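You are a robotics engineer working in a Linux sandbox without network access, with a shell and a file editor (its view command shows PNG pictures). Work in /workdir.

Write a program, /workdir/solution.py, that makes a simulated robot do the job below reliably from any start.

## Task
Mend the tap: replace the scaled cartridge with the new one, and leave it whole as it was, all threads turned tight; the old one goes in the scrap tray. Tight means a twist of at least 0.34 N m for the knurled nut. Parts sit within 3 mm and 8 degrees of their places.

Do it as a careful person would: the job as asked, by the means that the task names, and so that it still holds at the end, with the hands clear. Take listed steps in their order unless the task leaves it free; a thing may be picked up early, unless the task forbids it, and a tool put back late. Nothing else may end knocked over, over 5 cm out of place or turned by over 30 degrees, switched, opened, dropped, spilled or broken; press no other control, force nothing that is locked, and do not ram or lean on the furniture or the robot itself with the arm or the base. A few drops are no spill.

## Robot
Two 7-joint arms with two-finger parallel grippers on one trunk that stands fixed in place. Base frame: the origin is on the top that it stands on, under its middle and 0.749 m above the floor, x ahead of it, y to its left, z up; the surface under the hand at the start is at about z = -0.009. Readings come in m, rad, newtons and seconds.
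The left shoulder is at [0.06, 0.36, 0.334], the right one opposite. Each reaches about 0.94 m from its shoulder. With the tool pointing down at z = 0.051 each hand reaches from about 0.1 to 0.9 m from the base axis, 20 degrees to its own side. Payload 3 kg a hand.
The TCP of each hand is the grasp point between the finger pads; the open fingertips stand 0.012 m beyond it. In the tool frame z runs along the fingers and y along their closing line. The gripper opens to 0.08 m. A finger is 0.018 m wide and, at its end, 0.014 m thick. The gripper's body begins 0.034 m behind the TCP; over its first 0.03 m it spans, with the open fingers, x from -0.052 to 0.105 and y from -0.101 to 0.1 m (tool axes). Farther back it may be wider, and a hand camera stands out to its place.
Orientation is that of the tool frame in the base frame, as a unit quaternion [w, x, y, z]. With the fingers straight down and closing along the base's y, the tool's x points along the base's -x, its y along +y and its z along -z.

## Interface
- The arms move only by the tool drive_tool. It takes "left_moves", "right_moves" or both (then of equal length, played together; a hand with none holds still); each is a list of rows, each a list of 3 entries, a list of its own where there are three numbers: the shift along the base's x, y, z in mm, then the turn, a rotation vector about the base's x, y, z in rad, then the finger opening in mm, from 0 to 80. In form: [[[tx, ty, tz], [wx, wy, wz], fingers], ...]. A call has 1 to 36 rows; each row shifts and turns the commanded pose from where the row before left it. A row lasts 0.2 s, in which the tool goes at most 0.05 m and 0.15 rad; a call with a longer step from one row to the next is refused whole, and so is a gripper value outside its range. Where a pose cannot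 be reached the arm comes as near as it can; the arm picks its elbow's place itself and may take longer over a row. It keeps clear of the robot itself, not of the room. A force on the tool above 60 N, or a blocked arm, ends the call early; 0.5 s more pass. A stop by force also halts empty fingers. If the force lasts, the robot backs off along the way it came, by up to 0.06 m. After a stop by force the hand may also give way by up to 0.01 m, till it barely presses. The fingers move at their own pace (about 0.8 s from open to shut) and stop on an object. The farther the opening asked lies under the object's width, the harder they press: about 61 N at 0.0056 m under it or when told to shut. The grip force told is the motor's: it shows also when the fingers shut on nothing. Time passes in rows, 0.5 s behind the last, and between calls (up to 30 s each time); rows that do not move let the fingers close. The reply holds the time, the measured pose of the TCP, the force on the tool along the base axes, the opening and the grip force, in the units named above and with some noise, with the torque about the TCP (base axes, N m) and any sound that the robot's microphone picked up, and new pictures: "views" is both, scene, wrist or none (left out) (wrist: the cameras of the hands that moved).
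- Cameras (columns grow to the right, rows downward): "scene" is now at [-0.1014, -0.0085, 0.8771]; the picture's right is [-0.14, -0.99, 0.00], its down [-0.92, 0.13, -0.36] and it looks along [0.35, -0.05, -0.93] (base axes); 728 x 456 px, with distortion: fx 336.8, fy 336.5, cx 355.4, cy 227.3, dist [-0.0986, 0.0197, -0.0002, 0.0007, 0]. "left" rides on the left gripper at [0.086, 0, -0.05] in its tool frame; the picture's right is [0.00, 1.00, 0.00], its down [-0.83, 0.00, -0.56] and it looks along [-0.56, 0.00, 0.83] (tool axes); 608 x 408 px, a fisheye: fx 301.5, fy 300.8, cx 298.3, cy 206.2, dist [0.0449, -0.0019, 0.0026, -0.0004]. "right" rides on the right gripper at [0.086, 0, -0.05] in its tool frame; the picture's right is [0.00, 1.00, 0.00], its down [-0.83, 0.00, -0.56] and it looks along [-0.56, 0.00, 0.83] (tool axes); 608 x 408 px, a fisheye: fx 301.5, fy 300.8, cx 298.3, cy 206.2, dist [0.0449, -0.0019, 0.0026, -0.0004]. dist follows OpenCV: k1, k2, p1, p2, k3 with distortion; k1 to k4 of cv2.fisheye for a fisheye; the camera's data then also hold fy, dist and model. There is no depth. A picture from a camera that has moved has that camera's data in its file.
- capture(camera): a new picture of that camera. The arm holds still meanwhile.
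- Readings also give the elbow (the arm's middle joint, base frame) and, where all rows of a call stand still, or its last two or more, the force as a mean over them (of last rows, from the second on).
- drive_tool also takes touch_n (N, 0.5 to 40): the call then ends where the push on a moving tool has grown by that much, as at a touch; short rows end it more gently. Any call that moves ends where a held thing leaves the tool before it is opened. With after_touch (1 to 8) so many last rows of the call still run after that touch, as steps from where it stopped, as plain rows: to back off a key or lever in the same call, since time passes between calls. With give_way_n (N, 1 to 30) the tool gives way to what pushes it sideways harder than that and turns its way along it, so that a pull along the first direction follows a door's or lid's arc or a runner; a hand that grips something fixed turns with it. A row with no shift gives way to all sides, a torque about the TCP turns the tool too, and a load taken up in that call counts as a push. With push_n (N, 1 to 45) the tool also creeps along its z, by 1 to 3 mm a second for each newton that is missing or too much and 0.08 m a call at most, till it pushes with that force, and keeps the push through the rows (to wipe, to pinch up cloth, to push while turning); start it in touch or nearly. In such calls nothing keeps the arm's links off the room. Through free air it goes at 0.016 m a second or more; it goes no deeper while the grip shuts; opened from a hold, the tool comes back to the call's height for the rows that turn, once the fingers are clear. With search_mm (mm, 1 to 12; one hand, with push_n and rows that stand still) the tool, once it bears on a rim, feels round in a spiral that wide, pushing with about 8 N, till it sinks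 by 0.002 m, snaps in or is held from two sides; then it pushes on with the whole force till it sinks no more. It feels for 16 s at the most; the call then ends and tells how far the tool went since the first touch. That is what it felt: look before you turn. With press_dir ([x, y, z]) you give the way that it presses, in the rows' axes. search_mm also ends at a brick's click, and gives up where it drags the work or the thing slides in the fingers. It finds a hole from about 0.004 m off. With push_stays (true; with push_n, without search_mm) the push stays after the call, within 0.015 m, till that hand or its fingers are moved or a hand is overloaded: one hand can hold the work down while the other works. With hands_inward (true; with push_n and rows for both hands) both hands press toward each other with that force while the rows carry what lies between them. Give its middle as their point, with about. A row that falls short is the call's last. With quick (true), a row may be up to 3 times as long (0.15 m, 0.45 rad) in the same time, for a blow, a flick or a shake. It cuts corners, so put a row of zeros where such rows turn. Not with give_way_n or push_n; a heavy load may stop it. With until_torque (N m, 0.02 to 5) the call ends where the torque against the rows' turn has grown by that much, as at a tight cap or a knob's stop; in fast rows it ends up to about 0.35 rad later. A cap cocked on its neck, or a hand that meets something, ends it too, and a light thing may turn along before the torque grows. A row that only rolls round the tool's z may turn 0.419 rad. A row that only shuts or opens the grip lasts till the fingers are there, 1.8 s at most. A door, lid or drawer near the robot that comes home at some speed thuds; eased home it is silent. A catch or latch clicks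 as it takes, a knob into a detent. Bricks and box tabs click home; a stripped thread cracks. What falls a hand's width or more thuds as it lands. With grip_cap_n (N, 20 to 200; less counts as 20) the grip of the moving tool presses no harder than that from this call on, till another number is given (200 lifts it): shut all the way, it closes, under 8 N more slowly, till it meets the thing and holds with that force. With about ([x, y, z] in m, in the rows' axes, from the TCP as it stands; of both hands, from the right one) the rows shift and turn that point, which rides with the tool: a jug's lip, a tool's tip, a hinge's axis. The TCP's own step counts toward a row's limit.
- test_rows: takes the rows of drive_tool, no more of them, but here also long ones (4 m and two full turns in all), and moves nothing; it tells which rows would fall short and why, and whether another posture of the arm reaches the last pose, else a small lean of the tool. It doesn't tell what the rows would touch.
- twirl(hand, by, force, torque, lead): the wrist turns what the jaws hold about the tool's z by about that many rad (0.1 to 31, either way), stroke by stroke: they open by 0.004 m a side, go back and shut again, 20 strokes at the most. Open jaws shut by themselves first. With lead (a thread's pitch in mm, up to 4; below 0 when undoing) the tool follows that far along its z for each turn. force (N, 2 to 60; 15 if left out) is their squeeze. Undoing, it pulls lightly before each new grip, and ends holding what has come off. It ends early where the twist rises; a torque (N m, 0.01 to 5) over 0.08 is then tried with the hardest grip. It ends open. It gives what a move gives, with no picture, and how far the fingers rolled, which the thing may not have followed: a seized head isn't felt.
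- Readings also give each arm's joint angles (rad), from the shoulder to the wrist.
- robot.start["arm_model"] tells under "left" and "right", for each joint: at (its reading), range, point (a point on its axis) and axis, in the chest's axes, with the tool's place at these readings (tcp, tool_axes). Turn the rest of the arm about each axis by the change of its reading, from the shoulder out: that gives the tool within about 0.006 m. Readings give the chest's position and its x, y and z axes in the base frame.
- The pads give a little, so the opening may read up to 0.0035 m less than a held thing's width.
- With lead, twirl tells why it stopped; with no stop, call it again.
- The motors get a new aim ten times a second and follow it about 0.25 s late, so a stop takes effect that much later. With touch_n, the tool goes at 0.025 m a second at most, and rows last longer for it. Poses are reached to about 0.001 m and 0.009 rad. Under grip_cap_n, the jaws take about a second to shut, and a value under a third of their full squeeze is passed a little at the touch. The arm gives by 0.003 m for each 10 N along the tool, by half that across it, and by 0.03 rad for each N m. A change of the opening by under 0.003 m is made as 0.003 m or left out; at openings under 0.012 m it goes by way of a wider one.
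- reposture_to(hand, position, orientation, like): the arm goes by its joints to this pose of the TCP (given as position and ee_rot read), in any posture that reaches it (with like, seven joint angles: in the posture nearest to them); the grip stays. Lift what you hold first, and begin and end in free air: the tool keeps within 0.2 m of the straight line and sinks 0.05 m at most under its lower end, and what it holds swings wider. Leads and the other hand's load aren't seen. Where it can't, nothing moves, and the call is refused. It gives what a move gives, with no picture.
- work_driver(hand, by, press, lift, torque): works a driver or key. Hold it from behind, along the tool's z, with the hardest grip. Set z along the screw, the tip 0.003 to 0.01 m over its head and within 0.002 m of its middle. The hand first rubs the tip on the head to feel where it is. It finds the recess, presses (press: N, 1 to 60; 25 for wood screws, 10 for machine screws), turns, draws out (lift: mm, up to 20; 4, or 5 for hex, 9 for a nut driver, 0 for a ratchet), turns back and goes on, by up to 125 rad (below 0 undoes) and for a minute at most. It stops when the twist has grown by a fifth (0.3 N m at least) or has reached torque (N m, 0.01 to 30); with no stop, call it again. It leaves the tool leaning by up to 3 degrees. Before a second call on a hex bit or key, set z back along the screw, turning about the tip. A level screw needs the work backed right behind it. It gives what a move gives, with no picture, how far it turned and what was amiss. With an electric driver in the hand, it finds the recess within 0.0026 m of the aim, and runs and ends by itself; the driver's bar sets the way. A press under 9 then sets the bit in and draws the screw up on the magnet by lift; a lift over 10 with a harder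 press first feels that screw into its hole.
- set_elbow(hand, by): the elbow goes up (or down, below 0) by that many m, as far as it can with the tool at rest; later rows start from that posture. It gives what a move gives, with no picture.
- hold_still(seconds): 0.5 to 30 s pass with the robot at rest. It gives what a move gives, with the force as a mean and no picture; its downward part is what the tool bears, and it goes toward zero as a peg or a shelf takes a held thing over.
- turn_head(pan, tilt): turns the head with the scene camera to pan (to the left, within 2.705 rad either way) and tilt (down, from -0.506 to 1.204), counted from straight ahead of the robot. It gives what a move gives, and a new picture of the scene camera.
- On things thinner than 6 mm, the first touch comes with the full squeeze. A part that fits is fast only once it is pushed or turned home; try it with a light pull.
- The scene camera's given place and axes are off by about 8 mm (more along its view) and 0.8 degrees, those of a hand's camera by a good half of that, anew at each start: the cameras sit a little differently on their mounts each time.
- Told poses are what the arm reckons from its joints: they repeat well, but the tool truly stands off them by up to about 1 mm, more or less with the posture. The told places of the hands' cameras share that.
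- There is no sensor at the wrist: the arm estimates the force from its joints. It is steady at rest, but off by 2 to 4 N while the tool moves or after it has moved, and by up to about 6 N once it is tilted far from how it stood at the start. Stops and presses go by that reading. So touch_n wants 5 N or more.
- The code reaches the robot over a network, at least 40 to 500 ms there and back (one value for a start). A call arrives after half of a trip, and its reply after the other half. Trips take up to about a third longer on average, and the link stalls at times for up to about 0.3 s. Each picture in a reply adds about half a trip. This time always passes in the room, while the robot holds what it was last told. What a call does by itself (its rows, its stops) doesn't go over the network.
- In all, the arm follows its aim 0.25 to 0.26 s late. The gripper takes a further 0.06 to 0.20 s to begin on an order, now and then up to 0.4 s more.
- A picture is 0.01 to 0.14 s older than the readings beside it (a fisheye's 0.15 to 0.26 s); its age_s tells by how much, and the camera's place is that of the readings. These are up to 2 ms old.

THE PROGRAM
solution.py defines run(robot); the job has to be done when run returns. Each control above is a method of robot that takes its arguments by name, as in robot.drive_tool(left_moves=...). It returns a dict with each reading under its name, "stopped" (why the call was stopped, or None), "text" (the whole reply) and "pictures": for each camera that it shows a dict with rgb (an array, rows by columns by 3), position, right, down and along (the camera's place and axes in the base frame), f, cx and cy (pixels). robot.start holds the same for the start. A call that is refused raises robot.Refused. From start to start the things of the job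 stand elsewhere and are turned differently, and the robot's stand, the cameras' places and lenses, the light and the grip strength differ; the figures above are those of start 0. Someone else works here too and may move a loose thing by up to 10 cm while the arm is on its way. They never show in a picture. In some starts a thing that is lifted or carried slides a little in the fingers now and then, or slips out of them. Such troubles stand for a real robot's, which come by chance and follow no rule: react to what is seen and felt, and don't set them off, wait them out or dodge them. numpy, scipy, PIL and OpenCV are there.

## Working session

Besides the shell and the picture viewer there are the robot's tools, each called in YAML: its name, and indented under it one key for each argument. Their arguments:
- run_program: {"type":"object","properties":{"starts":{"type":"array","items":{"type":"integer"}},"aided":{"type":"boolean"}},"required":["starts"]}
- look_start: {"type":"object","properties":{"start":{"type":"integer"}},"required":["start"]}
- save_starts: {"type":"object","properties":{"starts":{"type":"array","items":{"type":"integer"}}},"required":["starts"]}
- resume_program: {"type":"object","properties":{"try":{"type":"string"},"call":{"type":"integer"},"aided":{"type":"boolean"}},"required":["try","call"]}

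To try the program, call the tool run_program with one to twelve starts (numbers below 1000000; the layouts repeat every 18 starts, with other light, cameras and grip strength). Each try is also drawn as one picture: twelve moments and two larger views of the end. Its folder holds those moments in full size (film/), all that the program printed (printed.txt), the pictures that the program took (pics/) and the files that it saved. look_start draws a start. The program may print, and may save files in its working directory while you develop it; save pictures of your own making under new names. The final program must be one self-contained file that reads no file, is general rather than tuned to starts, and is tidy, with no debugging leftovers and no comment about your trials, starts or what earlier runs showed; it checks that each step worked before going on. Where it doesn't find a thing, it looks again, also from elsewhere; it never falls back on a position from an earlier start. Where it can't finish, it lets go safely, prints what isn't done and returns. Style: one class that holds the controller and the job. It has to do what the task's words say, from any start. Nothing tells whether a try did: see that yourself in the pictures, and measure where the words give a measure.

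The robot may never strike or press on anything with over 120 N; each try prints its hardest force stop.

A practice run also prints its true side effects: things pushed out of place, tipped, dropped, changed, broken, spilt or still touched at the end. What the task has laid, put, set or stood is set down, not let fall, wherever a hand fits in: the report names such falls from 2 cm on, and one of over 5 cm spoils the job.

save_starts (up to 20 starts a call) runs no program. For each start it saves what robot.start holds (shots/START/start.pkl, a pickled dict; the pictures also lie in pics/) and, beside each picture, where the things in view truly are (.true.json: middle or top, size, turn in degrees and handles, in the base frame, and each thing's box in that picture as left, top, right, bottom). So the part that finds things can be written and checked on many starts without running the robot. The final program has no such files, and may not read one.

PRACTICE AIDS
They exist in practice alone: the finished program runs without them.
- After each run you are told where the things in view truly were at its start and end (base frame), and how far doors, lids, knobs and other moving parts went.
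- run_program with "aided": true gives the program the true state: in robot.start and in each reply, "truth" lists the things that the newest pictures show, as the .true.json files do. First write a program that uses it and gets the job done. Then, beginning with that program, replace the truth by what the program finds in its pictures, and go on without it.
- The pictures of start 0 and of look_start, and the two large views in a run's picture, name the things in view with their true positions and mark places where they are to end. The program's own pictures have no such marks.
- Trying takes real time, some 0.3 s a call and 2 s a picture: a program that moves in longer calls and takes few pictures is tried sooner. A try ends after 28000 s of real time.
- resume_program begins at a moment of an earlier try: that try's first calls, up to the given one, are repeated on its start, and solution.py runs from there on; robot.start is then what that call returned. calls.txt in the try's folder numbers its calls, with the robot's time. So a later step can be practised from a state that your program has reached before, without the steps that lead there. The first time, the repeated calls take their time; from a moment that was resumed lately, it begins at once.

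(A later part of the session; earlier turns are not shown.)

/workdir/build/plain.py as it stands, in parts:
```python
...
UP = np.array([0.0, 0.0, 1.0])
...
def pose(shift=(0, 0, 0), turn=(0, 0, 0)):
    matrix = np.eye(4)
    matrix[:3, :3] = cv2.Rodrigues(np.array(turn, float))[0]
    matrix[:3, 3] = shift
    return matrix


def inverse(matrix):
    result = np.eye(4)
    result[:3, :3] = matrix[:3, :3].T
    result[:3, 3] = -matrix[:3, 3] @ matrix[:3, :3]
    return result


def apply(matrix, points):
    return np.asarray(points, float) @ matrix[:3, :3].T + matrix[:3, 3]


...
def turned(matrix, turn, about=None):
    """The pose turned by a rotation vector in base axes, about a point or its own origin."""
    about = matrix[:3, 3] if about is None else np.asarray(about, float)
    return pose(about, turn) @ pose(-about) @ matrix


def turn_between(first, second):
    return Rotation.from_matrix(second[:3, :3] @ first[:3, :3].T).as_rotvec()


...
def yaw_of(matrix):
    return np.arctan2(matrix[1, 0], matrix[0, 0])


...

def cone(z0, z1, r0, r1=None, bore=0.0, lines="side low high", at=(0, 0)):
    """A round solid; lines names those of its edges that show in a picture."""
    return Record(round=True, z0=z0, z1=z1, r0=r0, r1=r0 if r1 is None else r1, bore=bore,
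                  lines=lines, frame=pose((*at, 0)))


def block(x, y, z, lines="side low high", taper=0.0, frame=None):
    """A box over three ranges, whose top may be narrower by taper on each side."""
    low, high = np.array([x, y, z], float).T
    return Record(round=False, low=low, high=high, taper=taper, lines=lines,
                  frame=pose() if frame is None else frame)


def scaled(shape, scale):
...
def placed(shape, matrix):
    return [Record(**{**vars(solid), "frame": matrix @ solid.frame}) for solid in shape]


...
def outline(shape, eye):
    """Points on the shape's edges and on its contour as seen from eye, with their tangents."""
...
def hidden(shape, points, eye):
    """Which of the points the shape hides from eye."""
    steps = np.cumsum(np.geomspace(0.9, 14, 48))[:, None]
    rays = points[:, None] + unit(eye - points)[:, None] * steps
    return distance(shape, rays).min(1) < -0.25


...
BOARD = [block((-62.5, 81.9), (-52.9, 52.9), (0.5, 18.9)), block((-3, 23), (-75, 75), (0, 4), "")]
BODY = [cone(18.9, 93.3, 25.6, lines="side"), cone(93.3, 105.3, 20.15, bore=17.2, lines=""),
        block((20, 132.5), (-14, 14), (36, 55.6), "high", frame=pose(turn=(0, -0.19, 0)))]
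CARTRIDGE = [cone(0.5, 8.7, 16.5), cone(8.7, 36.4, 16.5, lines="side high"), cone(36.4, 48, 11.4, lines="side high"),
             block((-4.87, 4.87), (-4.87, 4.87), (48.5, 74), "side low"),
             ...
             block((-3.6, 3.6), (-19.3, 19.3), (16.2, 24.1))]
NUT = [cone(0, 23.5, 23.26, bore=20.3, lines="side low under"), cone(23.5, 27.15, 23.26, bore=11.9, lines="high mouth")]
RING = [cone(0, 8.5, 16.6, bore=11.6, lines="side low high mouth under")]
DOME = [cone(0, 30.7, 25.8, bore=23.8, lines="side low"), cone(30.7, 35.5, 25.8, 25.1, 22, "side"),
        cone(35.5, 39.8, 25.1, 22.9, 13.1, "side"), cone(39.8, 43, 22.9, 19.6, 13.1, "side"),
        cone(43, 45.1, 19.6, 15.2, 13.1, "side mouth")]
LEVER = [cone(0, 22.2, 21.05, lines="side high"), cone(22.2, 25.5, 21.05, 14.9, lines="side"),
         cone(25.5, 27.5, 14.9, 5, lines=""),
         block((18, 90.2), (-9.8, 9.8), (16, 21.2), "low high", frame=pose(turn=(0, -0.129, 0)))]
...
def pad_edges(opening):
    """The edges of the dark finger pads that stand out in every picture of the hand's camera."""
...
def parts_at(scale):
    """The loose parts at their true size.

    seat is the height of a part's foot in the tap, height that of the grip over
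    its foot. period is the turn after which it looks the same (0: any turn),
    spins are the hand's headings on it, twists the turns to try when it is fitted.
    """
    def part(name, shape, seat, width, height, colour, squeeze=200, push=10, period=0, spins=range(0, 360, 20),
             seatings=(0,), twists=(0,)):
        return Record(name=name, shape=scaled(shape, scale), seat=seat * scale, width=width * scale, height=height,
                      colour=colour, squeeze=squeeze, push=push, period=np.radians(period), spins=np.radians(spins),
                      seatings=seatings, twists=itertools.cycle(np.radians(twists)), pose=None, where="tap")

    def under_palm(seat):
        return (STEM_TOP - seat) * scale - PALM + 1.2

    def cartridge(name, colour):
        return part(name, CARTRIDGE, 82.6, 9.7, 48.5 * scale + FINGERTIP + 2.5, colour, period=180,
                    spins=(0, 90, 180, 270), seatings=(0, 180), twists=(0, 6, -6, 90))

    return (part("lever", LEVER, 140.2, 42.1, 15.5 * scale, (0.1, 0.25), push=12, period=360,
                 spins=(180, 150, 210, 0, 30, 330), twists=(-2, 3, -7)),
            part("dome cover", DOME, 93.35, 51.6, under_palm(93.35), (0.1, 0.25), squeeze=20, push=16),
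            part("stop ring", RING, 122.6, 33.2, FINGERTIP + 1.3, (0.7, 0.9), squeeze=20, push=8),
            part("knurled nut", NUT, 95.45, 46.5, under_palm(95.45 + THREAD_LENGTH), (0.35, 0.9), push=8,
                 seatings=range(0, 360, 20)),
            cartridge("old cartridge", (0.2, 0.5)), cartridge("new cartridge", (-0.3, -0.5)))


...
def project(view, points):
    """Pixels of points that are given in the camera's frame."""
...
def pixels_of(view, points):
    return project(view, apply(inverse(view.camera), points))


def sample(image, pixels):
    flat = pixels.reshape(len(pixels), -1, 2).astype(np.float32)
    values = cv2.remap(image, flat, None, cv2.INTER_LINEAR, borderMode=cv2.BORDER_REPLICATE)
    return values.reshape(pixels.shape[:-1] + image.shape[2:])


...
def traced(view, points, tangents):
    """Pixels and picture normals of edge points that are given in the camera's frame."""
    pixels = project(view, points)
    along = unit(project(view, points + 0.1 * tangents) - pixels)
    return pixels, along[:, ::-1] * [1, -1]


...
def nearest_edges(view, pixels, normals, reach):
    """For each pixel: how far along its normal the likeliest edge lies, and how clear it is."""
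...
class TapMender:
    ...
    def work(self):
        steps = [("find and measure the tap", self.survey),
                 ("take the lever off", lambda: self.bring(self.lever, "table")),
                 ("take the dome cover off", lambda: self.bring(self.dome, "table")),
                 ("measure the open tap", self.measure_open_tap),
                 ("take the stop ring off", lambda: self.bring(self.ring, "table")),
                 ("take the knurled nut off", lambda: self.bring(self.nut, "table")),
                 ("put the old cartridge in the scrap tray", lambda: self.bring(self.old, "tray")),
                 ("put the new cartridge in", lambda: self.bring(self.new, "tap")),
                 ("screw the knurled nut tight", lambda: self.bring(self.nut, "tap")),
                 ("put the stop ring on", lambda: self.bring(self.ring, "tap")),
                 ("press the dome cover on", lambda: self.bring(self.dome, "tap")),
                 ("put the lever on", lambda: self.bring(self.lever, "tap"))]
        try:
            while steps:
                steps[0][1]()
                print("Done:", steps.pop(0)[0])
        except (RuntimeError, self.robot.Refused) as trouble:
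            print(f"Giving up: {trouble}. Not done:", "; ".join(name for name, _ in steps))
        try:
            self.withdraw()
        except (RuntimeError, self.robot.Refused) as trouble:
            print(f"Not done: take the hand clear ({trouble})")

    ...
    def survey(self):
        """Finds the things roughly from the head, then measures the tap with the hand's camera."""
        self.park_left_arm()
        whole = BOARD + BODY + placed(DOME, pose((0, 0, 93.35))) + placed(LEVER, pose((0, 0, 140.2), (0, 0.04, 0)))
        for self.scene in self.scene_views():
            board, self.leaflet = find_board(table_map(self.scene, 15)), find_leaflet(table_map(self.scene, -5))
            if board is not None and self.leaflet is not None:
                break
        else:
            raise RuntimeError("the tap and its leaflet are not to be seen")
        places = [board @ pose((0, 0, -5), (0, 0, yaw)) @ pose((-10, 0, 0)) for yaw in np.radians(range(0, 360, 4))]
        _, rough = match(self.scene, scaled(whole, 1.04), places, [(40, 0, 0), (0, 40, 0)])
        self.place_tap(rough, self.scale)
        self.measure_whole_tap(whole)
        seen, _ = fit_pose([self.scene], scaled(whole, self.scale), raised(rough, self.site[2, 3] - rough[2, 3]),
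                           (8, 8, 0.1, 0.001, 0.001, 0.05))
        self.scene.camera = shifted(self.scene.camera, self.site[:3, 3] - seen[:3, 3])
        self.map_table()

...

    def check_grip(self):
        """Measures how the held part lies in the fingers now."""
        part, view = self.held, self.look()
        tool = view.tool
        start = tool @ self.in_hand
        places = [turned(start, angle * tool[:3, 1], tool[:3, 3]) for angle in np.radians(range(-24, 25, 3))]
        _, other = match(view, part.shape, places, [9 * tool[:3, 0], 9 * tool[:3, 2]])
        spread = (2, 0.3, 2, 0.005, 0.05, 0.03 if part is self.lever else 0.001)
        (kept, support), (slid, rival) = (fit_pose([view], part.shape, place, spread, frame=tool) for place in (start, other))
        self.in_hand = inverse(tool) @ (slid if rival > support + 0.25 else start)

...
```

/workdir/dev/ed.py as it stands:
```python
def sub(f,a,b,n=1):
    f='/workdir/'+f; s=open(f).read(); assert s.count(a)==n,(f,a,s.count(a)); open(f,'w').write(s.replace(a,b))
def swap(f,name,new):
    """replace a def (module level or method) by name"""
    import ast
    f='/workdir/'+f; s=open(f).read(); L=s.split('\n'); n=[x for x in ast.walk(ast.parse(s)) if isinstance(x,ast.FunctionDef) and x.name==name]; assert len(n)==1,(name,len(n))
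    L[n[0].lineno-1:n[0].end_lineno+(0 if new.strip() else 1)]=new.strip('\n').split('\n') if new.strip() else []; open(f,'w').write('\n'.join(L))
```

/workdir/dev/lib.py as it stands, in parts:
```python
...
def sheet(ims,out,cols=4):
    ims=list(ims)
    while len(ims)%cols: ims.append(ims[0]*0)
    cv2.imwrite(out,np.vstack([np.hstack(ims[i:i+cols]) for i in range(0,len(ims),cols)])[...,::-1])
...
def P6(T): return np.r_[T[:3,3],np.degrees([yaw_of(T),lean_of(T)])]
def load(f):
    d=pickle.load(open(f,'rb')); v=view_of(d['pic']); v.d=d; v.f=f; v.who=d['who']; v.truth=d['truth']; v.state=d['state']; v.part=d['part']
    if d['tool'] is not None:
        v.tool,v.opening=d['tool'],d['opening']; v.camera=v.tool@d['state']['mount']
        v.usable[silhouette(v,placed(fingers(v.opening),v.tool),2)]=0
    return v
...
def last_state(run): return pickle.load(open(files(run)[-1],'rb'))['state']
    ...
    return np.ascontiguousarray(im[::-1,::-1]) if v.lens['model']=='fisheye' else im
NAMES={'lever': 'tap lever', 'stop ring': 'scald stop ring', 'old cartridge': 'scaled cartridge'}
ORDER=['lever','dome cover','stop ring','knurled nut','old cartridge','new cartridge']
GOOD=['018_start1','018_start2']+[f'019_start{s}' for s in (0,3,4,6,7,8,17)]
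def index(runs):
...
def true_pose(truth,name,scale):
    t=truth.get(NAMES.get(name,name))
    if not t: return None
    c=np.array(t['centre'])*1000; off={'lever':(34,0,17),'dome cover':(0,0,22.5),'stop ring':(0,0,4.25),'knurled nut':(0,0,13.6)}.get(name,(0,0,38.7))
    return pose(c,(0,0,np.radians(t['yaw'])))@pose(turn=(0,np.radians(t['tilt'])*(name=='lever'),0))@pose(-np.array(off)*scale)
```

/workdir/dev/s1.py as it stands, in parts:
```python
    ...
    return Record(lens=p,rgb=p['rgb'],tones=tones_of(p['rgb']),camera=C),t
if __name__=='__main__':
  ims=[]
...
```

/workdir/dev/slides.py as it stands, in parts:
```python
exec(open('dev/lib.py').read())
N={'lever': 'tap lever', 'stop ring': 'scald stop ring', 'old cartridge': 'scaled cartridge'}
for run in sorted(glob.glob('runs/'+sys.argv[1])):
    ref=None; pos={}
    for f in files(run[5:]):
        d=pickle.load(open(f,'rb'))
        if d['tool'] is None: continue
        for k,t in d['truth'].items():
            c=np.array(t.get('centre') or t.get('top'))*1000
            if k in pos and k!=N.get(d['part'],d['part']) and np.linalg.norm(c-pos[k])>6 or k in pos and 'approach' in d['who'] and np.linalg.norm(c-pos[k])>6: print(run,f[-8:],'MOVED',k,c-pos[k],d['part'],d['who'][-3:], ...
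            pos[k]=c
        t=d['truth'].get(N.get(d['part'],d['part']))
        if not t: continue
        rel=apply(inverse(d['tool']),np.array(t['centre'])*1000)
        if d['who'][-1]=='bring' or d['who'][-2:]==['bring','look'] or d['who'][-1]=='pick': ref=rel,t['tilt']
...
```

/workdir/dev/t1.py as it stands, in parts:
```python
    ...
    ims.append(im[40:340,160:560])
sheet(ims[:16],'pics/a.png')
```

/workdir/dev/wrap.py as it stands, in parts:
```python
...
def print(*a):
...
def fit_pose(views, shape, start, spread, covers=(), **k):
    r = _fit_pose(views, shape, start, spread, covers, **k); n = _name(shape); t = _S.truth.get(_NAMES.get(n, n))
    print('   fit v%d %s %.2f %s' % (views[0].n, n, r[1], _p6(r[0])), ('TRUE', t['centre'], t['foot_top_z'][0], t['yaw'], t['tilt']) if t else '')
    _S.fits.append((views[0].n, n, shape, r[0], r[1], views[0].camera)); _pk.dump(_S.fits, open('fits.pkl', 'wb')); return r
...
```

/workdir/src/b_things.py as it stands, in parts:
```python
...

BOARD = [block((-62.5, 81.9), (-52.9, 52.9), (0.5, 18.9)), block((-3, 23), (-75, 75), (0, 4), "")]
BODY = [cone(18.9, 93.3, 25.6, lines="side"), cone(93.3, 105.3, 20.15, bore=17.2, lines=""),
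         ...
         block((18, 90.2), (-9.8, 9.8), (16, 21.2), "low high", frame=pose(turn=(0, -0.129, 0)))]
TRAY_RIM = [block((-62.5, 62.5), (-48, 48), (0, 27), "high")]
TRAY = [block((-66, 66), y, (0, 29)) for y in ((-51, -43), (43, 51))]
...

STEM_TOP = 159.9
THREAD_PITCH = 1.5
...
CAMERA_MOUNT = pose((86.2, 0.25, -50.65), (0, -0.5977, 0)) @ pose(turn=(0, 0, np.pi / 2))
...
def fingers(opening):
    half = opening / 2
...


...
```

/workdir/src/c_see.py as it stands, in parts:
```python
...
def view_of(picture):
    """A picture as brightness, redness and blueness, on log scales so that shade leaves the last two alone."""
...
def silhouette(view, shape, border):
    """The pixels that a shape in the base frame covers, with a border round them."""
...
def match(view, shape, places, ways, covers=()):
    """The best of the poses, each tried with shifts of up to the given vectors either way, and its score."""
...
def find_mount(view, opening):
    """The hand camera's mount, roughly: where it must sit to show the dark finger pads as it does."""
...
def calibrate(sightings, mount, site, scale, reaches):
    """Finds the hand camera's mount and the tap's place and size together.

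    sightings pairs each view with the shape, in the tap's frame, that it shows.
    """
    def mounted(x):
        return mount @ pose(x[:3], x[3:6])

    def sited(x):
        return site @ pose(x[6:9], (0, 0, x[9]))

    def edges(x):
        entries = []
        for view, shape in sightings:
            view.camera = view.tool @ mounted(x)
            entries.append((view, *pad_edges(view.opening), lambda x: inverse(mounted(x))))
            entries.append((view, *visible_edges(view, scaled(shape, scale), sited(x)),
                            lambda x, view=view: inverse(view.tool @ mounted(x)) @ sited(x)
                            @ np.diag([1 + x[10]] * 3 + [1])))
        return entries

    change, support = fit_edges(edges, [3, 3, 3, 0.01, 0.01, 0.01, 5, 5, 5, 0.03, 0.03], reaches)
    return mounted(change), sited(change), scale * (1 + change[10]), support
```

```bash
cd /workdir
cat > dev/ba3.py <<'E'
exec(open('/workdir/dev/lib.py').read())
def samples_on(length): return 14
D0=dict(bx0=-62.5,bx1=81.9,by=52.9,bh=18.9,b0=0.5,rb=25.6,sx=132.5,sy=14,sz=55.6,sp=19,
 cr=16.5,cz0=8.7,cz=36.4,kr=11.4,kz=48,sw=4.87,s1=74,st=77.3,tp=1.42,lx=3.6,ly=19.3,lz0=16.2,lz1=24.1,c0=0.5,
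 nr=23.26,nh=27.15,nb=11.9,rr=16.6,rbo=11.6,rh=8.5,dr=25.8,d1=25.1,d2=22.9,d3=19.6,d4=15.2,db=13.1,dh=45.1,
 hr=21.05,hz=22.2,hr2=14.9,hx=90.2,hy=9.8,hz0=16,hz1=21.2,hp=12.9,droop=4,Sc=82.6,Sn=95.45,Sr=122.6,Sd=93.35,Sl=140.2)
def shape(name,d):
    d=Record(**d)
    if name=='base': return [block((d.bx0,d.bx1),(-d.by,d.by),(d.b0,d.bh)),BOARD[1],cone(d.bh,93.3,d.rb,lines='side'),BODY[1],block((20,d.sx),(-d.sy,d.sy),(36,d.sz),'high',frame=pose(turn=(0,-d.sp/100,0)))]
    if 'cartridge' in name: return [cone(d.c0,d.cz0,d.cr),cone(d.cz0,d.cz,d.cr,lines='side high'),cone(d.cz,d.kz,d.kr,lines='side high'),block((-d.sw,d.sw),(-d.sw,d.sw),(d.kz+.5,d.s1),'side low'),block((-d.sw,d.sw),(-d.sw,d.sw),(d.s1,d.st),'side high',taper=d.tp),block((-d.lx,d.lx),(-d.ly,d.ly),(d.lz0,d.lz1))]
    if 'nut' in name: return [cone(0,23.5,d.nr,bore=20.3,lines='side low under'),cone(23.5,d.nh,d.nr,bore=d.nb,lines='high mouth')]
    if 'ring' in name: return [cone(0,d.rh,d.rr,bore=d.rbo,lines='side low high mouth under')]
    if 'dome' in name: return [cone(0,30.7,d.dr,bore=23.8,lines='side low'),cone(30.7,35.5,d.dr,d.d1,22,'side'),cone(35.5,39.8,d.d1,d.d2,13.1,'side'),cone(39.8,43,d.d2,d.d3,13.1,'side'),cone(43,d.dh,d.d3,d.d4,d.db,'side mouth')]
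    return [cone(0,d.hz,d.hr,lines='side high'),cone(d.hz,25.5,d.hr,d.hr2,lines='side'),LEVER[2],block((18,d.hx),(-d.hy,d.hy),(d.hz0,d.hz1),'low high',frame=pose(turn=(0,-d.hp/100,0)))]
def scene(kind,d):
    if kind=='whole': return shape('base',d)+placed(shape('dome',d),pose(d['Sd']*UP))+placed(shape('lever',d),pose(d['Sl']*UP,(0,d['droop']/100,0)))
    if kind=='open': return shape('base',d)+placed(shape('cartridge',d),pose(d['Sc']*UP))+placed(shape('nut',d),pose(d['Sn']*UP))+placed(shape('ring',d),pose(d['Sr']*UP))
    if kind=='cart': return shape('base',d)+placed(shape('cartridge',d),pose(d['Sc']*UP))
    if kind=='nutted': return scene('cart',d)+placed(shape('nut',d),pose(d['Sn']*UP))
    if kind=='domed': return scene('open',d)+placed(shape('dome',d),pose(d['Sd']*UP))
    return shape(kind,d)
def solve(run,D0=D0,sig=0.7):
    st=last_state(run); obs=[]; seen=set()
    for e in index([run]):
        w=e['who']; kind=None
        if e['tool'] is None: continue
        where=e['state']['parts'][ORDER.index(e['part'])][1] if e['part'] else None
        if 'measure_whole_tap' in w: kind='whole'
        elif 'measure_open_tap' in w: kind='open'
        elif w[-1]=='approach' and where=='tap' and e['part'] not in seen: kind=dict(zip(ORDER,['whole','domed','open','nutted','cart',None]))[e['part']]; seen.add(e['part'])
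        elif w[-1] in('approach','let_go') and where=='table' and sum(o.kind==e['part'] for o in obs)<3: kind=e['part']
        if kind:
            T=true_pose(e['truth'],kind,st['scale']) if kind in ORDER else None
            if kind in ORDER and (T is None or np.hypot(*(T-e['tool'])[:2,3])>25): continue
            obs.append(Record(v=load(e['f']),kind=kind,T=T))
    m0=st['mount']; keys=list(D0); nd=len(keys); n=11+nd+3*len(obs)
    S=np.r_[[5]*3,[.01]*3,5,5,5,.03,.03,[sig]*nd,[1,1,.03]*len(obs)]; x=np.zeros(n)
    def model(x,i):
        p=x*S; o=obs[i]; d={k:D0[k]+p[11+j] for j,k in enumerate(keys)}; site=st['site']@pose(p[6:9],(0,0,p[9])); q=p[11+nd+3*i:][:3]
        T=site if o.T is None else pose((o.T[0,3]+q[0],o.T[1,3]+q[1],site[2,3]),(0,0,yaw_of(o.T)+q[2]))
        return m0@pose(p[:3],p[3:6]),scaled(scene(o.kind,d),st['scale']*(1+p[10])),T,d,site
    def pts(x,i,eye):
        m,sh,T,_,_=model(x,i); v=obs[i].v; P,t=outline(sh,eye); M=inverse(v.tool@m)@T; a,b=pad_edges(v.opening); Mi=inverse(m)
        return np.r_[apply(M,P),apply(Mi,a)],np.r_[t@M[:3,:3].T,b@Mi[:3,:3].T]
    for reach in (4,3,2,2):
        cache=[]
        for i,o in enumerate(obs):
            m,sh,T,_,_=model(x,i); v=o.v; v.camera=v.tool@m; eye=apply(inverse(T),v.camera[:3,3]); P,t=pts(x,i,eye); W=apply(v.camera,P)
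            ok=(sample(v.usable,project(v,P))>.9)&~hidden(placed(sh,T),W,v.camera[:3,3]); ok[-32:]=v.opening>75
            px,nr=traced(v,P[ok],t[ok]); J=np.zeros((n,ok.sum()))
            for j in [*range(11+nd),*range(11+nd+3*i,14+nd+3*i)]:
                Q=pts(x+1e-3*np.eye(n)[j],i,eye)[0]
                if len(Q)==len(P): J[j]=((project(v,Q[ok])-px)*nr).sum(1)/1e-3
            cache.append((v,px,nr,J))
        x0=x.copy()
        for _ in range(4):
            A,b=np.eye(n),-x
            for v,px,nr,J in cache:
                miss,cl=nearest_edges(v,px+nr*((x-x0)@J)[:,None],nr,reach); w=cl/(1+(miss/(.35*reach))**2); A+=(J*w)@J.T; b=b+(J*w)@miss
            x=x+np.linalg.solve(A,b)
    m,_,_,d,site=model(x,0); return dict(run=run,mount=m,site=site,scale=st['scale']*(1+x[10]*S[10]),d=d)
if __name__=='__main__':
    from multiprocessing import Pool
    R=sorted(Pool(2).map(solve,GOOD),key=lambda r:r['scale']); pickle.dump(R,open('/workdir/dev/ba3.pk','wb'))
    print('s',np.array([r['scale'] for r in R])*100); print('z',np.array([r['site'][2,3] for r in R]),[r['run'][9:] for r in R])
    s=np.array([r['scale'] for r in R])
    for k in D0:
        a=np.array([r['d'][k] for r in R]); print('%s %.2f>%.2f sd%.2f sl%.2f'%(k,D0[k],a.mean(),a.std(),np.polyfit(s,a,1)[0]*0.1),end=' | ')
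E
time OMP_NUM_THREADS=1 python3 dev/ba3.py
```

```text
s [ 99.36  99.39 100.13 101.62 101.75 101.75 104.5  105.1  108.95]
z [ -1.7   -8.37  -9.39  -7.07  -0.74  -0.97 -10.37  -3.59  -5.49] ['6', '0', '1', '4', '3', '17', '7', '8', '2']
bx0 -62.50>-62.48 sd0.35 sl0.17 | bx1 81.90>82.01 sd0.26 sl0.58 | by 52.90>52.98 sd0.19 sl0.12 | bh 18.90>18.92 sd0.37 sl-0.49 | b0 0.50>0.55 sd0.16 sl0.24 | rb 25.60>25.55 sd0.10 sl0.03 | sx 132.50>132.25 sd0.25 sl0.20 | sy 14.00>14.34 sd1.03 sl0.12 | sz 55.60>55.62 sd0.89 sl1.77 | sp 19.00>18.78 sd0.48 sl0.02 | cr 16.50>16.48 sd0.18 sl0.01 | cz0 8.70>8.57 sd0.28 sl-0.20 | cz 36.40>36.17 sd0.62 sl0.72 | kr 11.40>11.53 sd0.07 sl-0.05 | kz 48.00>48.26 sd0.31 sl-0.09 | sw 4.87>4.93 sd0.07 sl-0.04 | s1 74.00>73.85 sd0.32 sl-0.21 | st 77.30>77.27 sd0.21 sl-0.09 | tp 1.42>1.41 sd0.09 sl-0.08 | lx 3.60>3.50 sd0.31 sl-0.94 | ly 19.30>19.47 sd0.11 sl0.02 | lz0 16.20>16.40 sd0.35 sl0.74 | lz1 24.10>23.82 sd0.25 sl-0.44 | c0 0.50>0.20 sd0.28 sl-0.26 | nr 23.26>23.29 sd0.14 sl0.09 | nh 27.15>26.82 sd0.38 sl-0.29 | nb 11.90>11.91 sd0.16 sl-0.02 | rr 16.60>16.85 sd0.11 sl-0.01 | rbo 11.60>11.65 sd0.07 sl-0.06 | rh 8.50>6.98 sd0.24 sl-0.12 | dr 25.80>25.80 sd0.06 sl0.05 | d1 25.10>24.49 sd0.57 sl0.65 | d2 22.90>22.26 sd0.63 sl0.23 | d3 19.60>19.62 sd0.60 sl0.15 | d4 15.20>15.18 sd0.31 sl-0.34 | db 13.10>13.14 sd0.08 sl0.10 | dh 45.10>45.48 sd0.30 sl-0.11 | hr 21.05>21.05 sd0.11 sl0.05 | hz 22.20>22.50 sd0.23 sl-0.02 | hr2 14.90>15.12 sd0.43 sl-0.43 | hx 90.20>90.27 sd0.19 sl0.30 | hy 9.80>9.74 sd0.41 sl-0.40 | hz0 16.00>15.72 sd0.56 sl-1.68 | hz1 21.20>20.78 sd0.62 sl0.81 | hp 12.90>12.80 sd0.22 sl0.29 | droop 4.00>3.47 sd0.39 sl0.10 | Sc 82.60>82.23 sd0.15 sl0.03 | Sn 95.45>95.22 sd0.31 sl0.13 | Sr 122.60>123.32 sd0.16 sl0.08 | Sd 93.35>93.35 sd0.65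 sl-1.12 | Sl 140.20>140.43 sd0.35 sl-0.44 | 
real	0m42.341s
user	1m15.995s
sys	0m0.193s
```

```bash
cd /workdir && sed -i "s/cone(0,d.rh,d.rr/cone(d.r0,d.rh,d.rr/; s/rh=8.5,/rh=7.6,r0=0.6,/; s/rr=16.6/rr=16.85/" dev/ba3.py && cat > /tmp/a.py <<'E'
exec(open('dev/ba3.py').read().replace("if __name__=='__main__':","if 0:"))
from multiprocessing import Pool
D=dict(D0)
for it in range(3):
    R=sorted(Pool(2).starmap(solve,[(r,D,0.5) for r in GOOD]),key=lambda r:r['scale'])
    D={k:float(np.median([r['d'][k] for r in R])) for k in D}
print('s',np.array([r['scale'] for r in R])*100); print('z',np.array([r['site'][2,3] for r in R]),[r['run'][9:] for r in R])
print(' '.join('%s=%.2f'%kv for kv in D.items())); pickle.dump((D,R),open('dev/ba3.pk','wb'))
rows=[]
for r in R:
    T={}
    for e in index([r['run']])[::-1]: T.update(e['truth'])
    z,s=r['site'][2,3],r['scale']
    rows.append([(1000*x-z)/s for k in ('new cartridge','scaled cartridge','knurled nut','scald stop ring','dome cover') for x in T[k]['foot_top_z']]+[(1000*T['tap lever']['centre'][2]-z)/s,1000*T['scrap']['top'][2]-z]+[1000*x/s for k in ('tap lever','scald stop ring') for x in T[k]['size']]+[1000*x for x in T['scrap']['size']])
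print(np.mean(rows,0)); print(np.std(rows,0))
E
time OMP_NUM_THREADS=1 python3 /tmp/a.py
```

```text
s [ 99.31  99.41 100.06 101.75 101.86 101.96 104.59 105.32 109.07]
z [ -1.9   -9.07  -9.74  -7.33  -1.34  -1.66 -10.99  -4.09  -5.89] ['6', '0', '1', '4', '17', '3', '7', '8', '2']
bx0=-62.44 bx1=82.14 by=53.02 bh=18.95 b0=0.58 rb=25.61 sx=132.05 sy=15.68 sz=56.63 sp=18.46 cr=16.58 cz0=8.68 cz=35.61 kr=11.54 kz=48.49 sw=4.94 s1=74.12 st=77.44 tp=1.40 lx=3.32 ly=19.53 lz0=16.35 lz1=23.81 c0=0.31 nr=23.27 nh=27.17 nb=11.91 rr=16.80 rbo=11.58 rh=7.79 r0=1.53 dr=25.77 d1=23.43 d2=22.47 d3=19.48 d4=15.30 db=13.13 dh=45.83 hr=21.07 hz=22.58 hr2=14.90 hx=90.30 hy=9.70 hz0=16.66 hz1=20.80 hp=12.76 droop=2.98 Sc=82.37 Sn=95.39 Sr=122.59 Sd=93.02 Sl=140.74
[  0.22  77.65  82.42 159.42  95.73 122.71 122.71 131.58  93.25 138.52 156.39   4.22 109.93  42.35  34.44  32.6   32.6    8.78 120.    89.78]
[0.53 0.4  0.47 0.4  0.48 0.33 0.33 0.44 0.41 0.37 0.4  0.54 0.15 0.28 0.27 0.34 0.34 0.25 2.91 2.04]
real	2m1.230s
user	3m39.021s
sys	0m0.354s
```

```bash
cd /workdir && cat > /tmp/e.py <<'E'
exec(open('dev/ed.py').read())
g='/workdir/src/b_things.py'; s=open(g).read()
a=s.index('BOARD = ['); b=s.index('TRAY_RIM =')
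s=s[:a]+'''BOARD = [block((-62.4, 82.1), (-53, 53), (0.5, 18.9)), block((-3, 23), (-75, 75), (0, 4), "")]
BODY = [cone(18.9, 93.2, 25.6, lines="side"), cone(93.2, 105.3, 20.15, bore=17.2, lines=""),
        block((20, 132.1), (-15.6, 15.6), (36, 56.6), "high", frame=pose(turn=(0, -0.185, 0)))]
CARTRIDGE = [cone(0.3, 8.7, 16.55), cone(8.7, 35.7, 16.55, lines="side high"), cone(35.7, 48.4, 11.5, lines="side high"),
             block((-4.92, 4.92), (-4.92, 4.92), (48.9, 74.1), "side low"),
             block((-4.92, 4.92), (-4.92, 4.92), (74.1, 77.4), "side high", taper=1.4),
             block((-3.35, 3.35), (-19.5, 19.5), (16.3, 23.8))]
NUT = [cone(0, 23.5, 23.27, bore=20.3, lines="side low under"), cone(23.5, 27.15, 23.27, bore=11.9, lines="high mouth")]
RING = [cone(1.4, 7.7, 16.8, bore=11.6, lines="side low high mouth under")]
DOME = [cone(0, 30.7, 25.8, bore=23.8, lines="side low under"), cone(30.7, 35.5, 25.8, 24.6, 22, "side"),
        cone(35.5, 39.8, 24.6, 22.4, 13.1, "side"), cone(39.8, 43, 22.4, 19.5, 13.1, "side"),
        cone(43, 45.6, 19.5, 15.3, 13.1, "side mouth")]
LEVER = [cone(0, 22.5, 21.07, lines="side high"), cone(22.5, 25.5, 21.07, 14.9, lines="side"),
         cone(25.5, 27.5, 14.9, 5, lines=""),
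         block((18, 90.3), (-9.7, 9.7), (16.6, 20.8), "low high", frame=pose(turn=(0, -0.128, 0)))]
WHOLE_TAP = BOARD + BODY + placed(DOME, pose(93.1 * UP)) + placed(LEVER, pose(140.6 * UP, (0, 0.03, 0)))
OPEN_TAP = (BOARD + BODY + placed(CARTRIDGE, pose(82.3 * UP)) + placed(NUT, pose(95.4 * UP))
            + placed(RING, pose(122.6 * UP)))
'''+s[b:]
s=s.replace('STEM_TOP = 159.9','STEM_TOP = 159.7').replace('82.6','82.3').replace('140.2','140.6').replace('93.35','93.1').replace('95.45','95.4').replace('33.2','32.8')
open(g,'w').write(s)
f='src/c_see.py'
sub(f,'[3, 3, 3, 0.01,','[2, 2, 2, 0.008,'); sub(f,'0.008, 0.01, 0.01,','0.008, 0.008, 0.008,')
E
python3 /tmp/e.py; cat > dev/t2.py <<'E'
exec(open('/workdir/dev/lib.py').read())
def f(run):
    E=[e for e in index([run]) if e['tool'] is not None]; T={}
    for e in E[::-1]: T.update(e['truth'])
    V=[load(e['f']) for e in E if 'measure_whole_tap' in e['who']]; O=[load(e['f']) for e in E if 'measure_open_tap' in e['who']]
    mount=find_mount(V[0],V[0].opening); site=V[0].state['site']
    for v in V+O:
        v.usable=view_of(v.lens).usable; v.camera=v.tool@mount; v.usable[silhouette(v,placed(fingers(v.opening),v.tool),2)]=0
    places=[turned(site,(yaw+flip)*UP) for yaw in np.radians(range(-8,9,2)) for flip in (0,np.pi)]
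    score,site,scale=max(((*match(V[0],scaled(WHOLE_TAP,sc),places,[(32,0,0),(0,32,0)]),sc) for sc in np.arange(.93,1.18,.03)),key=lambda e:e[0])
    S=[]; out='%s m%.2f'%(run,score)
    for v in V: S.append((v,WHOLE_TAP)); mount,site,scale,sup=calibrate(S,mount,site,scale,(9,5,3,2))
    out+=' %s %.4f %.2f'%(P6(site)[:4],scale,sup)
    S+=[(v,OPEN_TAP) for v in O]; mount,site,scale,sup=calibrate(S,mount,site,scale,(4,2.5,2))
    pickle.dump((mount,site,scale),open(f'/workdir/runs/{run}/cal.pk','wb'))
    return out+' | %s %.4f %.2f true %s %s %s %s'%(P6(site)[:4],scale,sup,T['dome cover']['centre'][:2],T['new cartridge']['foot_top_z'][0],T['dome cover']['yaw'],np.degrees(turn_between(mount,CAMERA_MOUNT)))
from multiprocessing import Pool
for l in Pool(2).map(f,GOOD+['019_start5','019_start13','019_start14']): print(l)
E
time OMP_NUM_THREADS=1 python3 dev/t2.py
```

```text
018_start1 m0.62 [268.71  82.52  -7.41 -99.74] 0.9925 0.64 | [268.73  82.62  -9.13 -99.58] 0.9986 0.67 true [0.269, 0.082] -0.009 -99.0 [0.05 0.27 0.24]
018_start2 m0.62 [230.93  62.89  -4.53 -81.71] 1.0861 0.68 | [230.89  62.93  -5.4  -81.75] 1.0893 0.69 true [0.231, 0.063] -0.006 -82.0 [ 0.09  0.15 -0.21]
019_start0 m0.63 [195.73  39.13  -8.79 -84.12] 0.9946 0.67 | [195.64  39.04  -9.44 -84.2 ] 0.9967 0.69 true [0.195, 0.039] -0.009 -85.0 [ 0.27 -0.1  -0.08]
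019_start3 m0.63 [ 268.75  114.75    0.01 -104.51] 1.0138 0.68 | [ 268.58  114.75   -1.36 -104.52] 1.0190 0.69 true [0.269, 0.115] -0.002 -105.0 [ 0.21  0.33 -0.22]
019_start4 m0.58 [250.09 152.13  -6.68 -81.31] 1.0172 0.58 | [249.99 151.95  -7.18 -81.5 ] 1.0187 0.59 true [0.25, 0.151] -0.008 -82.0 [-0.07  0.1   0.28]
019_start6 m0.63 [244.04  48.34  -0.88 -84.64] 0.9913 0.66 | [244.03  48.29  -1.33 -84.65] 0.9926 0.68 true [0.244, 0.048] -0.001 -85.0 [ 0.37  0.07 -0.39]
019_start7 m0.57 [254.77  78.38 -10.42 -91.79] 1.0455 0.63 | [254.65  78.4  -11.02 -91.94] 1.0477 0.65 true [0.255, 0.078] -0.01 -92.0 [ 0.42  0.24 -0.55]
019_start8 m0.59 [ 244.62    7.43   -2.67 -104.69] 1.0497 0.64 | [ 244.48    7.52   -3.92 -104.72] 1.0537 0.66 true [0.245, 0.008] -0.004 -105.0 [-0.01 -0.25 -0.22]
019_start17 m0.60 [235.87 -32.93   0.23 -98.84] 1.0141 0.70 | [235.7  -32.73  -0.96 -99.  ] 1.0181 0.69 true [0.236, -0.033] -0.001 -99.0 [ 0.01  0.39 -0.13]
019_start5 m0.55 [253.2   92.92  -2.33 -87.39] 1.0455 0.65 | [253.21  92.92  -2.3  -87.37] 1.0455 0.65 true [0.253, 0.093] -0.003 -88.0 [-0.1   0.43 -0.05]
019_start13 m0.64 [252.33  12.45  -4.92 -94.02] 1.0248 0.66 | [252.27  12.49  -4.8  -94.01] 1.0247 0.69 true [0.251, 0.012] -0.004 -94.0 [ 0.04 -0.17  0.25]
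019_start14 m0.71 [ 270.41   76.09   -0.15 -100.37] 1.1041 0.70 | [ 270.4    76.09   -0.2  -100.37] 1.1044 0.70 true [0.271, 0.076] -0.001 -100.0 [ 0.31 -0.06  0.13]
real	1m8.690s
user	2m14.614s
sys	0m0.590s
```

save_starts:
  starts: [18,19,20,21,22,23,24,25,26,27,28,29,30,31,32,33,34,35,1000,54321]

```text
shots/18: start.pkl, pics/000_scene.true.json, pics/000_right.true.json, pics/000_left.true.json
shots/19: start.pkl, pics/000_scene.true.json, pics/000_right.true.json, pics/000_left.true.json
shots/20: start.pkl, pics/000_scene.true.json, pics/000_right.true.json, pics/000_left.true.json
shots/21: start.pkl, pics/000_scene.true.json, pics/000_right.true.json, pics/000_left.true.json
shots/22: start.pkl, pics/000_scene.true.json, pics/000_right.true.json, pics/000_left.true.json
shots/23: start.pkl, pics/000_scene.true.json, pics/000_right.true.json, pics/000_left.true.json
shots/24: start.pkl, pics/000_scene.true.json, pics/000_right.true.json, pics/000_left.true.json
shots/25: start.pkl, pics/000_scene.true.json, pics/000_right.true.json, pics/000_left.true.json
shots/26: start.pkl, pics/000_scene.true.json, pics/000_right.true.json, pics/000_left.true.json
shots/27: start.pkl, pics/000_scene.true.json, pics/000_right.true.json, pics/000_left.true.json
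shots/28: start.pkl, pics/000_scene.true.json, pics/000_right.true.json, pics/000_left.true.json
shots/29: start.pkl, pics/000_scene.true.json, pics/000_right.true.json, pics/000_left.true.json
shots/30: start.pkl, pics/000_scene.true.json, pics/000_right.true.json, pics/000_left.true.json
shots/31: start.pkl, pics/000_scene.true.json, pics/000_right.true.json, pics/000_left.true.json
shots/32: start.pkl, pics/000_scene.true.json, pics/000_right.true.json, pics/000_left.true.json
shots/33: start.pkl, pics/000_scene.true.json, pics/000_right.true.json, pics/000_left.true.json
shots/34: start.pkl, pics/000_scene.true.json, pics/000_right.true.json, pics/000_left.true.json
shots/35: start.pkl, pics/000_scene.true.json, pics/000_right.true.json, pics/000_left.true.json
shots/1000: start.pkl, pics/000_scene.true.json, pics/000_right.true.json, pics/000_left.true.json
shots/54321: start.pkl, pics/000_scene.true.json, pics/000_right.true.json, pics/000_left.true.json
```

```bash
cd /workdir && python3 - <<'E'
import json,glob
def tr(s):
    T={}
    for f in glob.glob(f'/workdir/shots/{s}/pics/*.true.json'):
        d=json.load(open(f)); d=d if isinstance(d,list) else d.get('things',d)
        for t in d: T[t['name']]=t
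    return T
def sh(T): return [[round(1000*x) for x in T[k]['centre']]+[T[k]['yaw'],T[k]['tilt']] for k in('new cartridge','dome cover')],T['tap lever']['size'][0]
for s in [*range(18,36),1000,54321]: print(s,sh(tr(s)),sh(tr(s%18))[0][0][:3],sh(tr(s%18))[1])
E
```

```text
18 ([[149, 172, 29, -23.0, 0], [195, 39, 106, -85.0, 0]], 0.109) [149, 172, 29] 0.109
19 ([[193, 189, 29, 166.0, 0], [269, 82, 106, -99.0, 0]], 0.11) [193, 189, 29] 0.11
20 ([[249, 232, 36, 142.0, 0], [231, 63, 120, -82.0, 0]], 0.12) [249, 232, 36] 0.12
21 ([[172, 89, 38, -75.0, 0], [269, 115, 116, -105.0, 0]], 0.112) [172, 89, 38] 0.112
22 ([[84, 171, 32, 148.0, 0], [250, 151, 110, -82.0, 0]], 0.112) [85, 171, 32] 0.112
23 ([[242, 225, 38, -68.0, 0], [253, 93, 118, -88.0, 0]], 0.115) [242, 225, 38] 0.115
24 ([[105, 221, 37, -12.0, 0], [244, 48, 113, -85.0, 0]], 0.109) [105, 221, 37] 0.109
25 ([[324, 289, 30, -94.0, 0], [255, 78, 111, -92.0, 0]], 0.115) [324, 289, 30] 0.115
26 ([[112, 85, 37, 61.0, 0], [245, 8, 118, -105.0, 0]], 0.116) [112, 85, 37] 0.116
27 ([[270, 258, 35, 139.0, 0], [252, 126, 114, -87.0, 0]], 0.113) [270, 258, 35] 0.113
28 ([[280, 182, 36, 8.0, 0], [263, 71, 116, -80.0, 0]], 0.114) [280, 182, 36] 0.114
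29 ([[318, 234, 36, 9.0, 0], [230, 120, 114, -86.0, 0]], 0.111) [318, 234, 36] 0.111
30 ([[196, 177, 34, 42.0, 0], [265, 34, 113, -91.0, 0]], 0.113) [196, 177, 34] 0.113
31 ([[353, -48, 35, 175.0, 0], [251, 12, 114, -94.0, 0]], 0.112) [353, -48, 35] 0.112
32 ([[441, 164, 42, -113.0, 0], [271, 76, 127, -100.0, 0]], 0.122) [441, 164, 42] 0.122
33 ([[277, 119, 40, -94.0, 0], [247, 6, 121, -96.0, 0]], 0.116) [277, 119, 40] 0.116
34 ([[216, 104, 36, -27.0, 0], [251, -27, 119, -100.0, 0]], 0.119) [216, 104, 36] 0.119
35 ([[321, -130, 38, -159.0, 0], [236, -33, 117, -99.0, 0]], 0.112) [321, -130, 38] 0.112
1000 ([[280, 182, 36, 8.0, 0], [263, 71, 116, -80.0, 0]], 0.114) [280, 182, 36] 0.114
54321 ([[277, 119, 40, -94.0, 0], [247, 6, 121, -96.0, 0]], 0.116) [277, 119, 40] 0.116
```

```bash
cd /workdir && cat > /tmp/a.py <<'E'
exec(open('dev/lib.py').read())
ims=[]
for e in index(GOOD+['019_start13']):
    if e['part']=='new cartridge' and e['who'][-1] in('check_grip',) or e['part']=='old cartridge' and e['who'][-1]=='check_grip' and e['run'][-1] in '014':
        v=load(e['f']); s=v.state['scale']; T=true_pose(v.truth,e['part'],s)
        eye=apply(inverse(T),v.camera[:3,3]); c=pixels_of(v,apply(T,[[0,0,36]]))[0]
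        im=cv2.resize(cv2.getRectSubPix(np.asarray(v.lens['rgb']),(110,165),tuple(c))[::-1,::-1],None,fx=1.5,fy=1.5,interpolation=cv2.INTER_CUBIC)
        a=np.degrees(np.arctan2(eye[1],eye[0])); cv2.putText(im,'%d'%a,(2,14),0,.5,(255,255,0),1); ims.append((a,im))
ims=[im for a,im in sorted(ims,key=lambda e:e[0])]; sheet(ims[:12],'pics/a.png',6)
E
python3 /tmp/a.py
```

```text
(no output)
```

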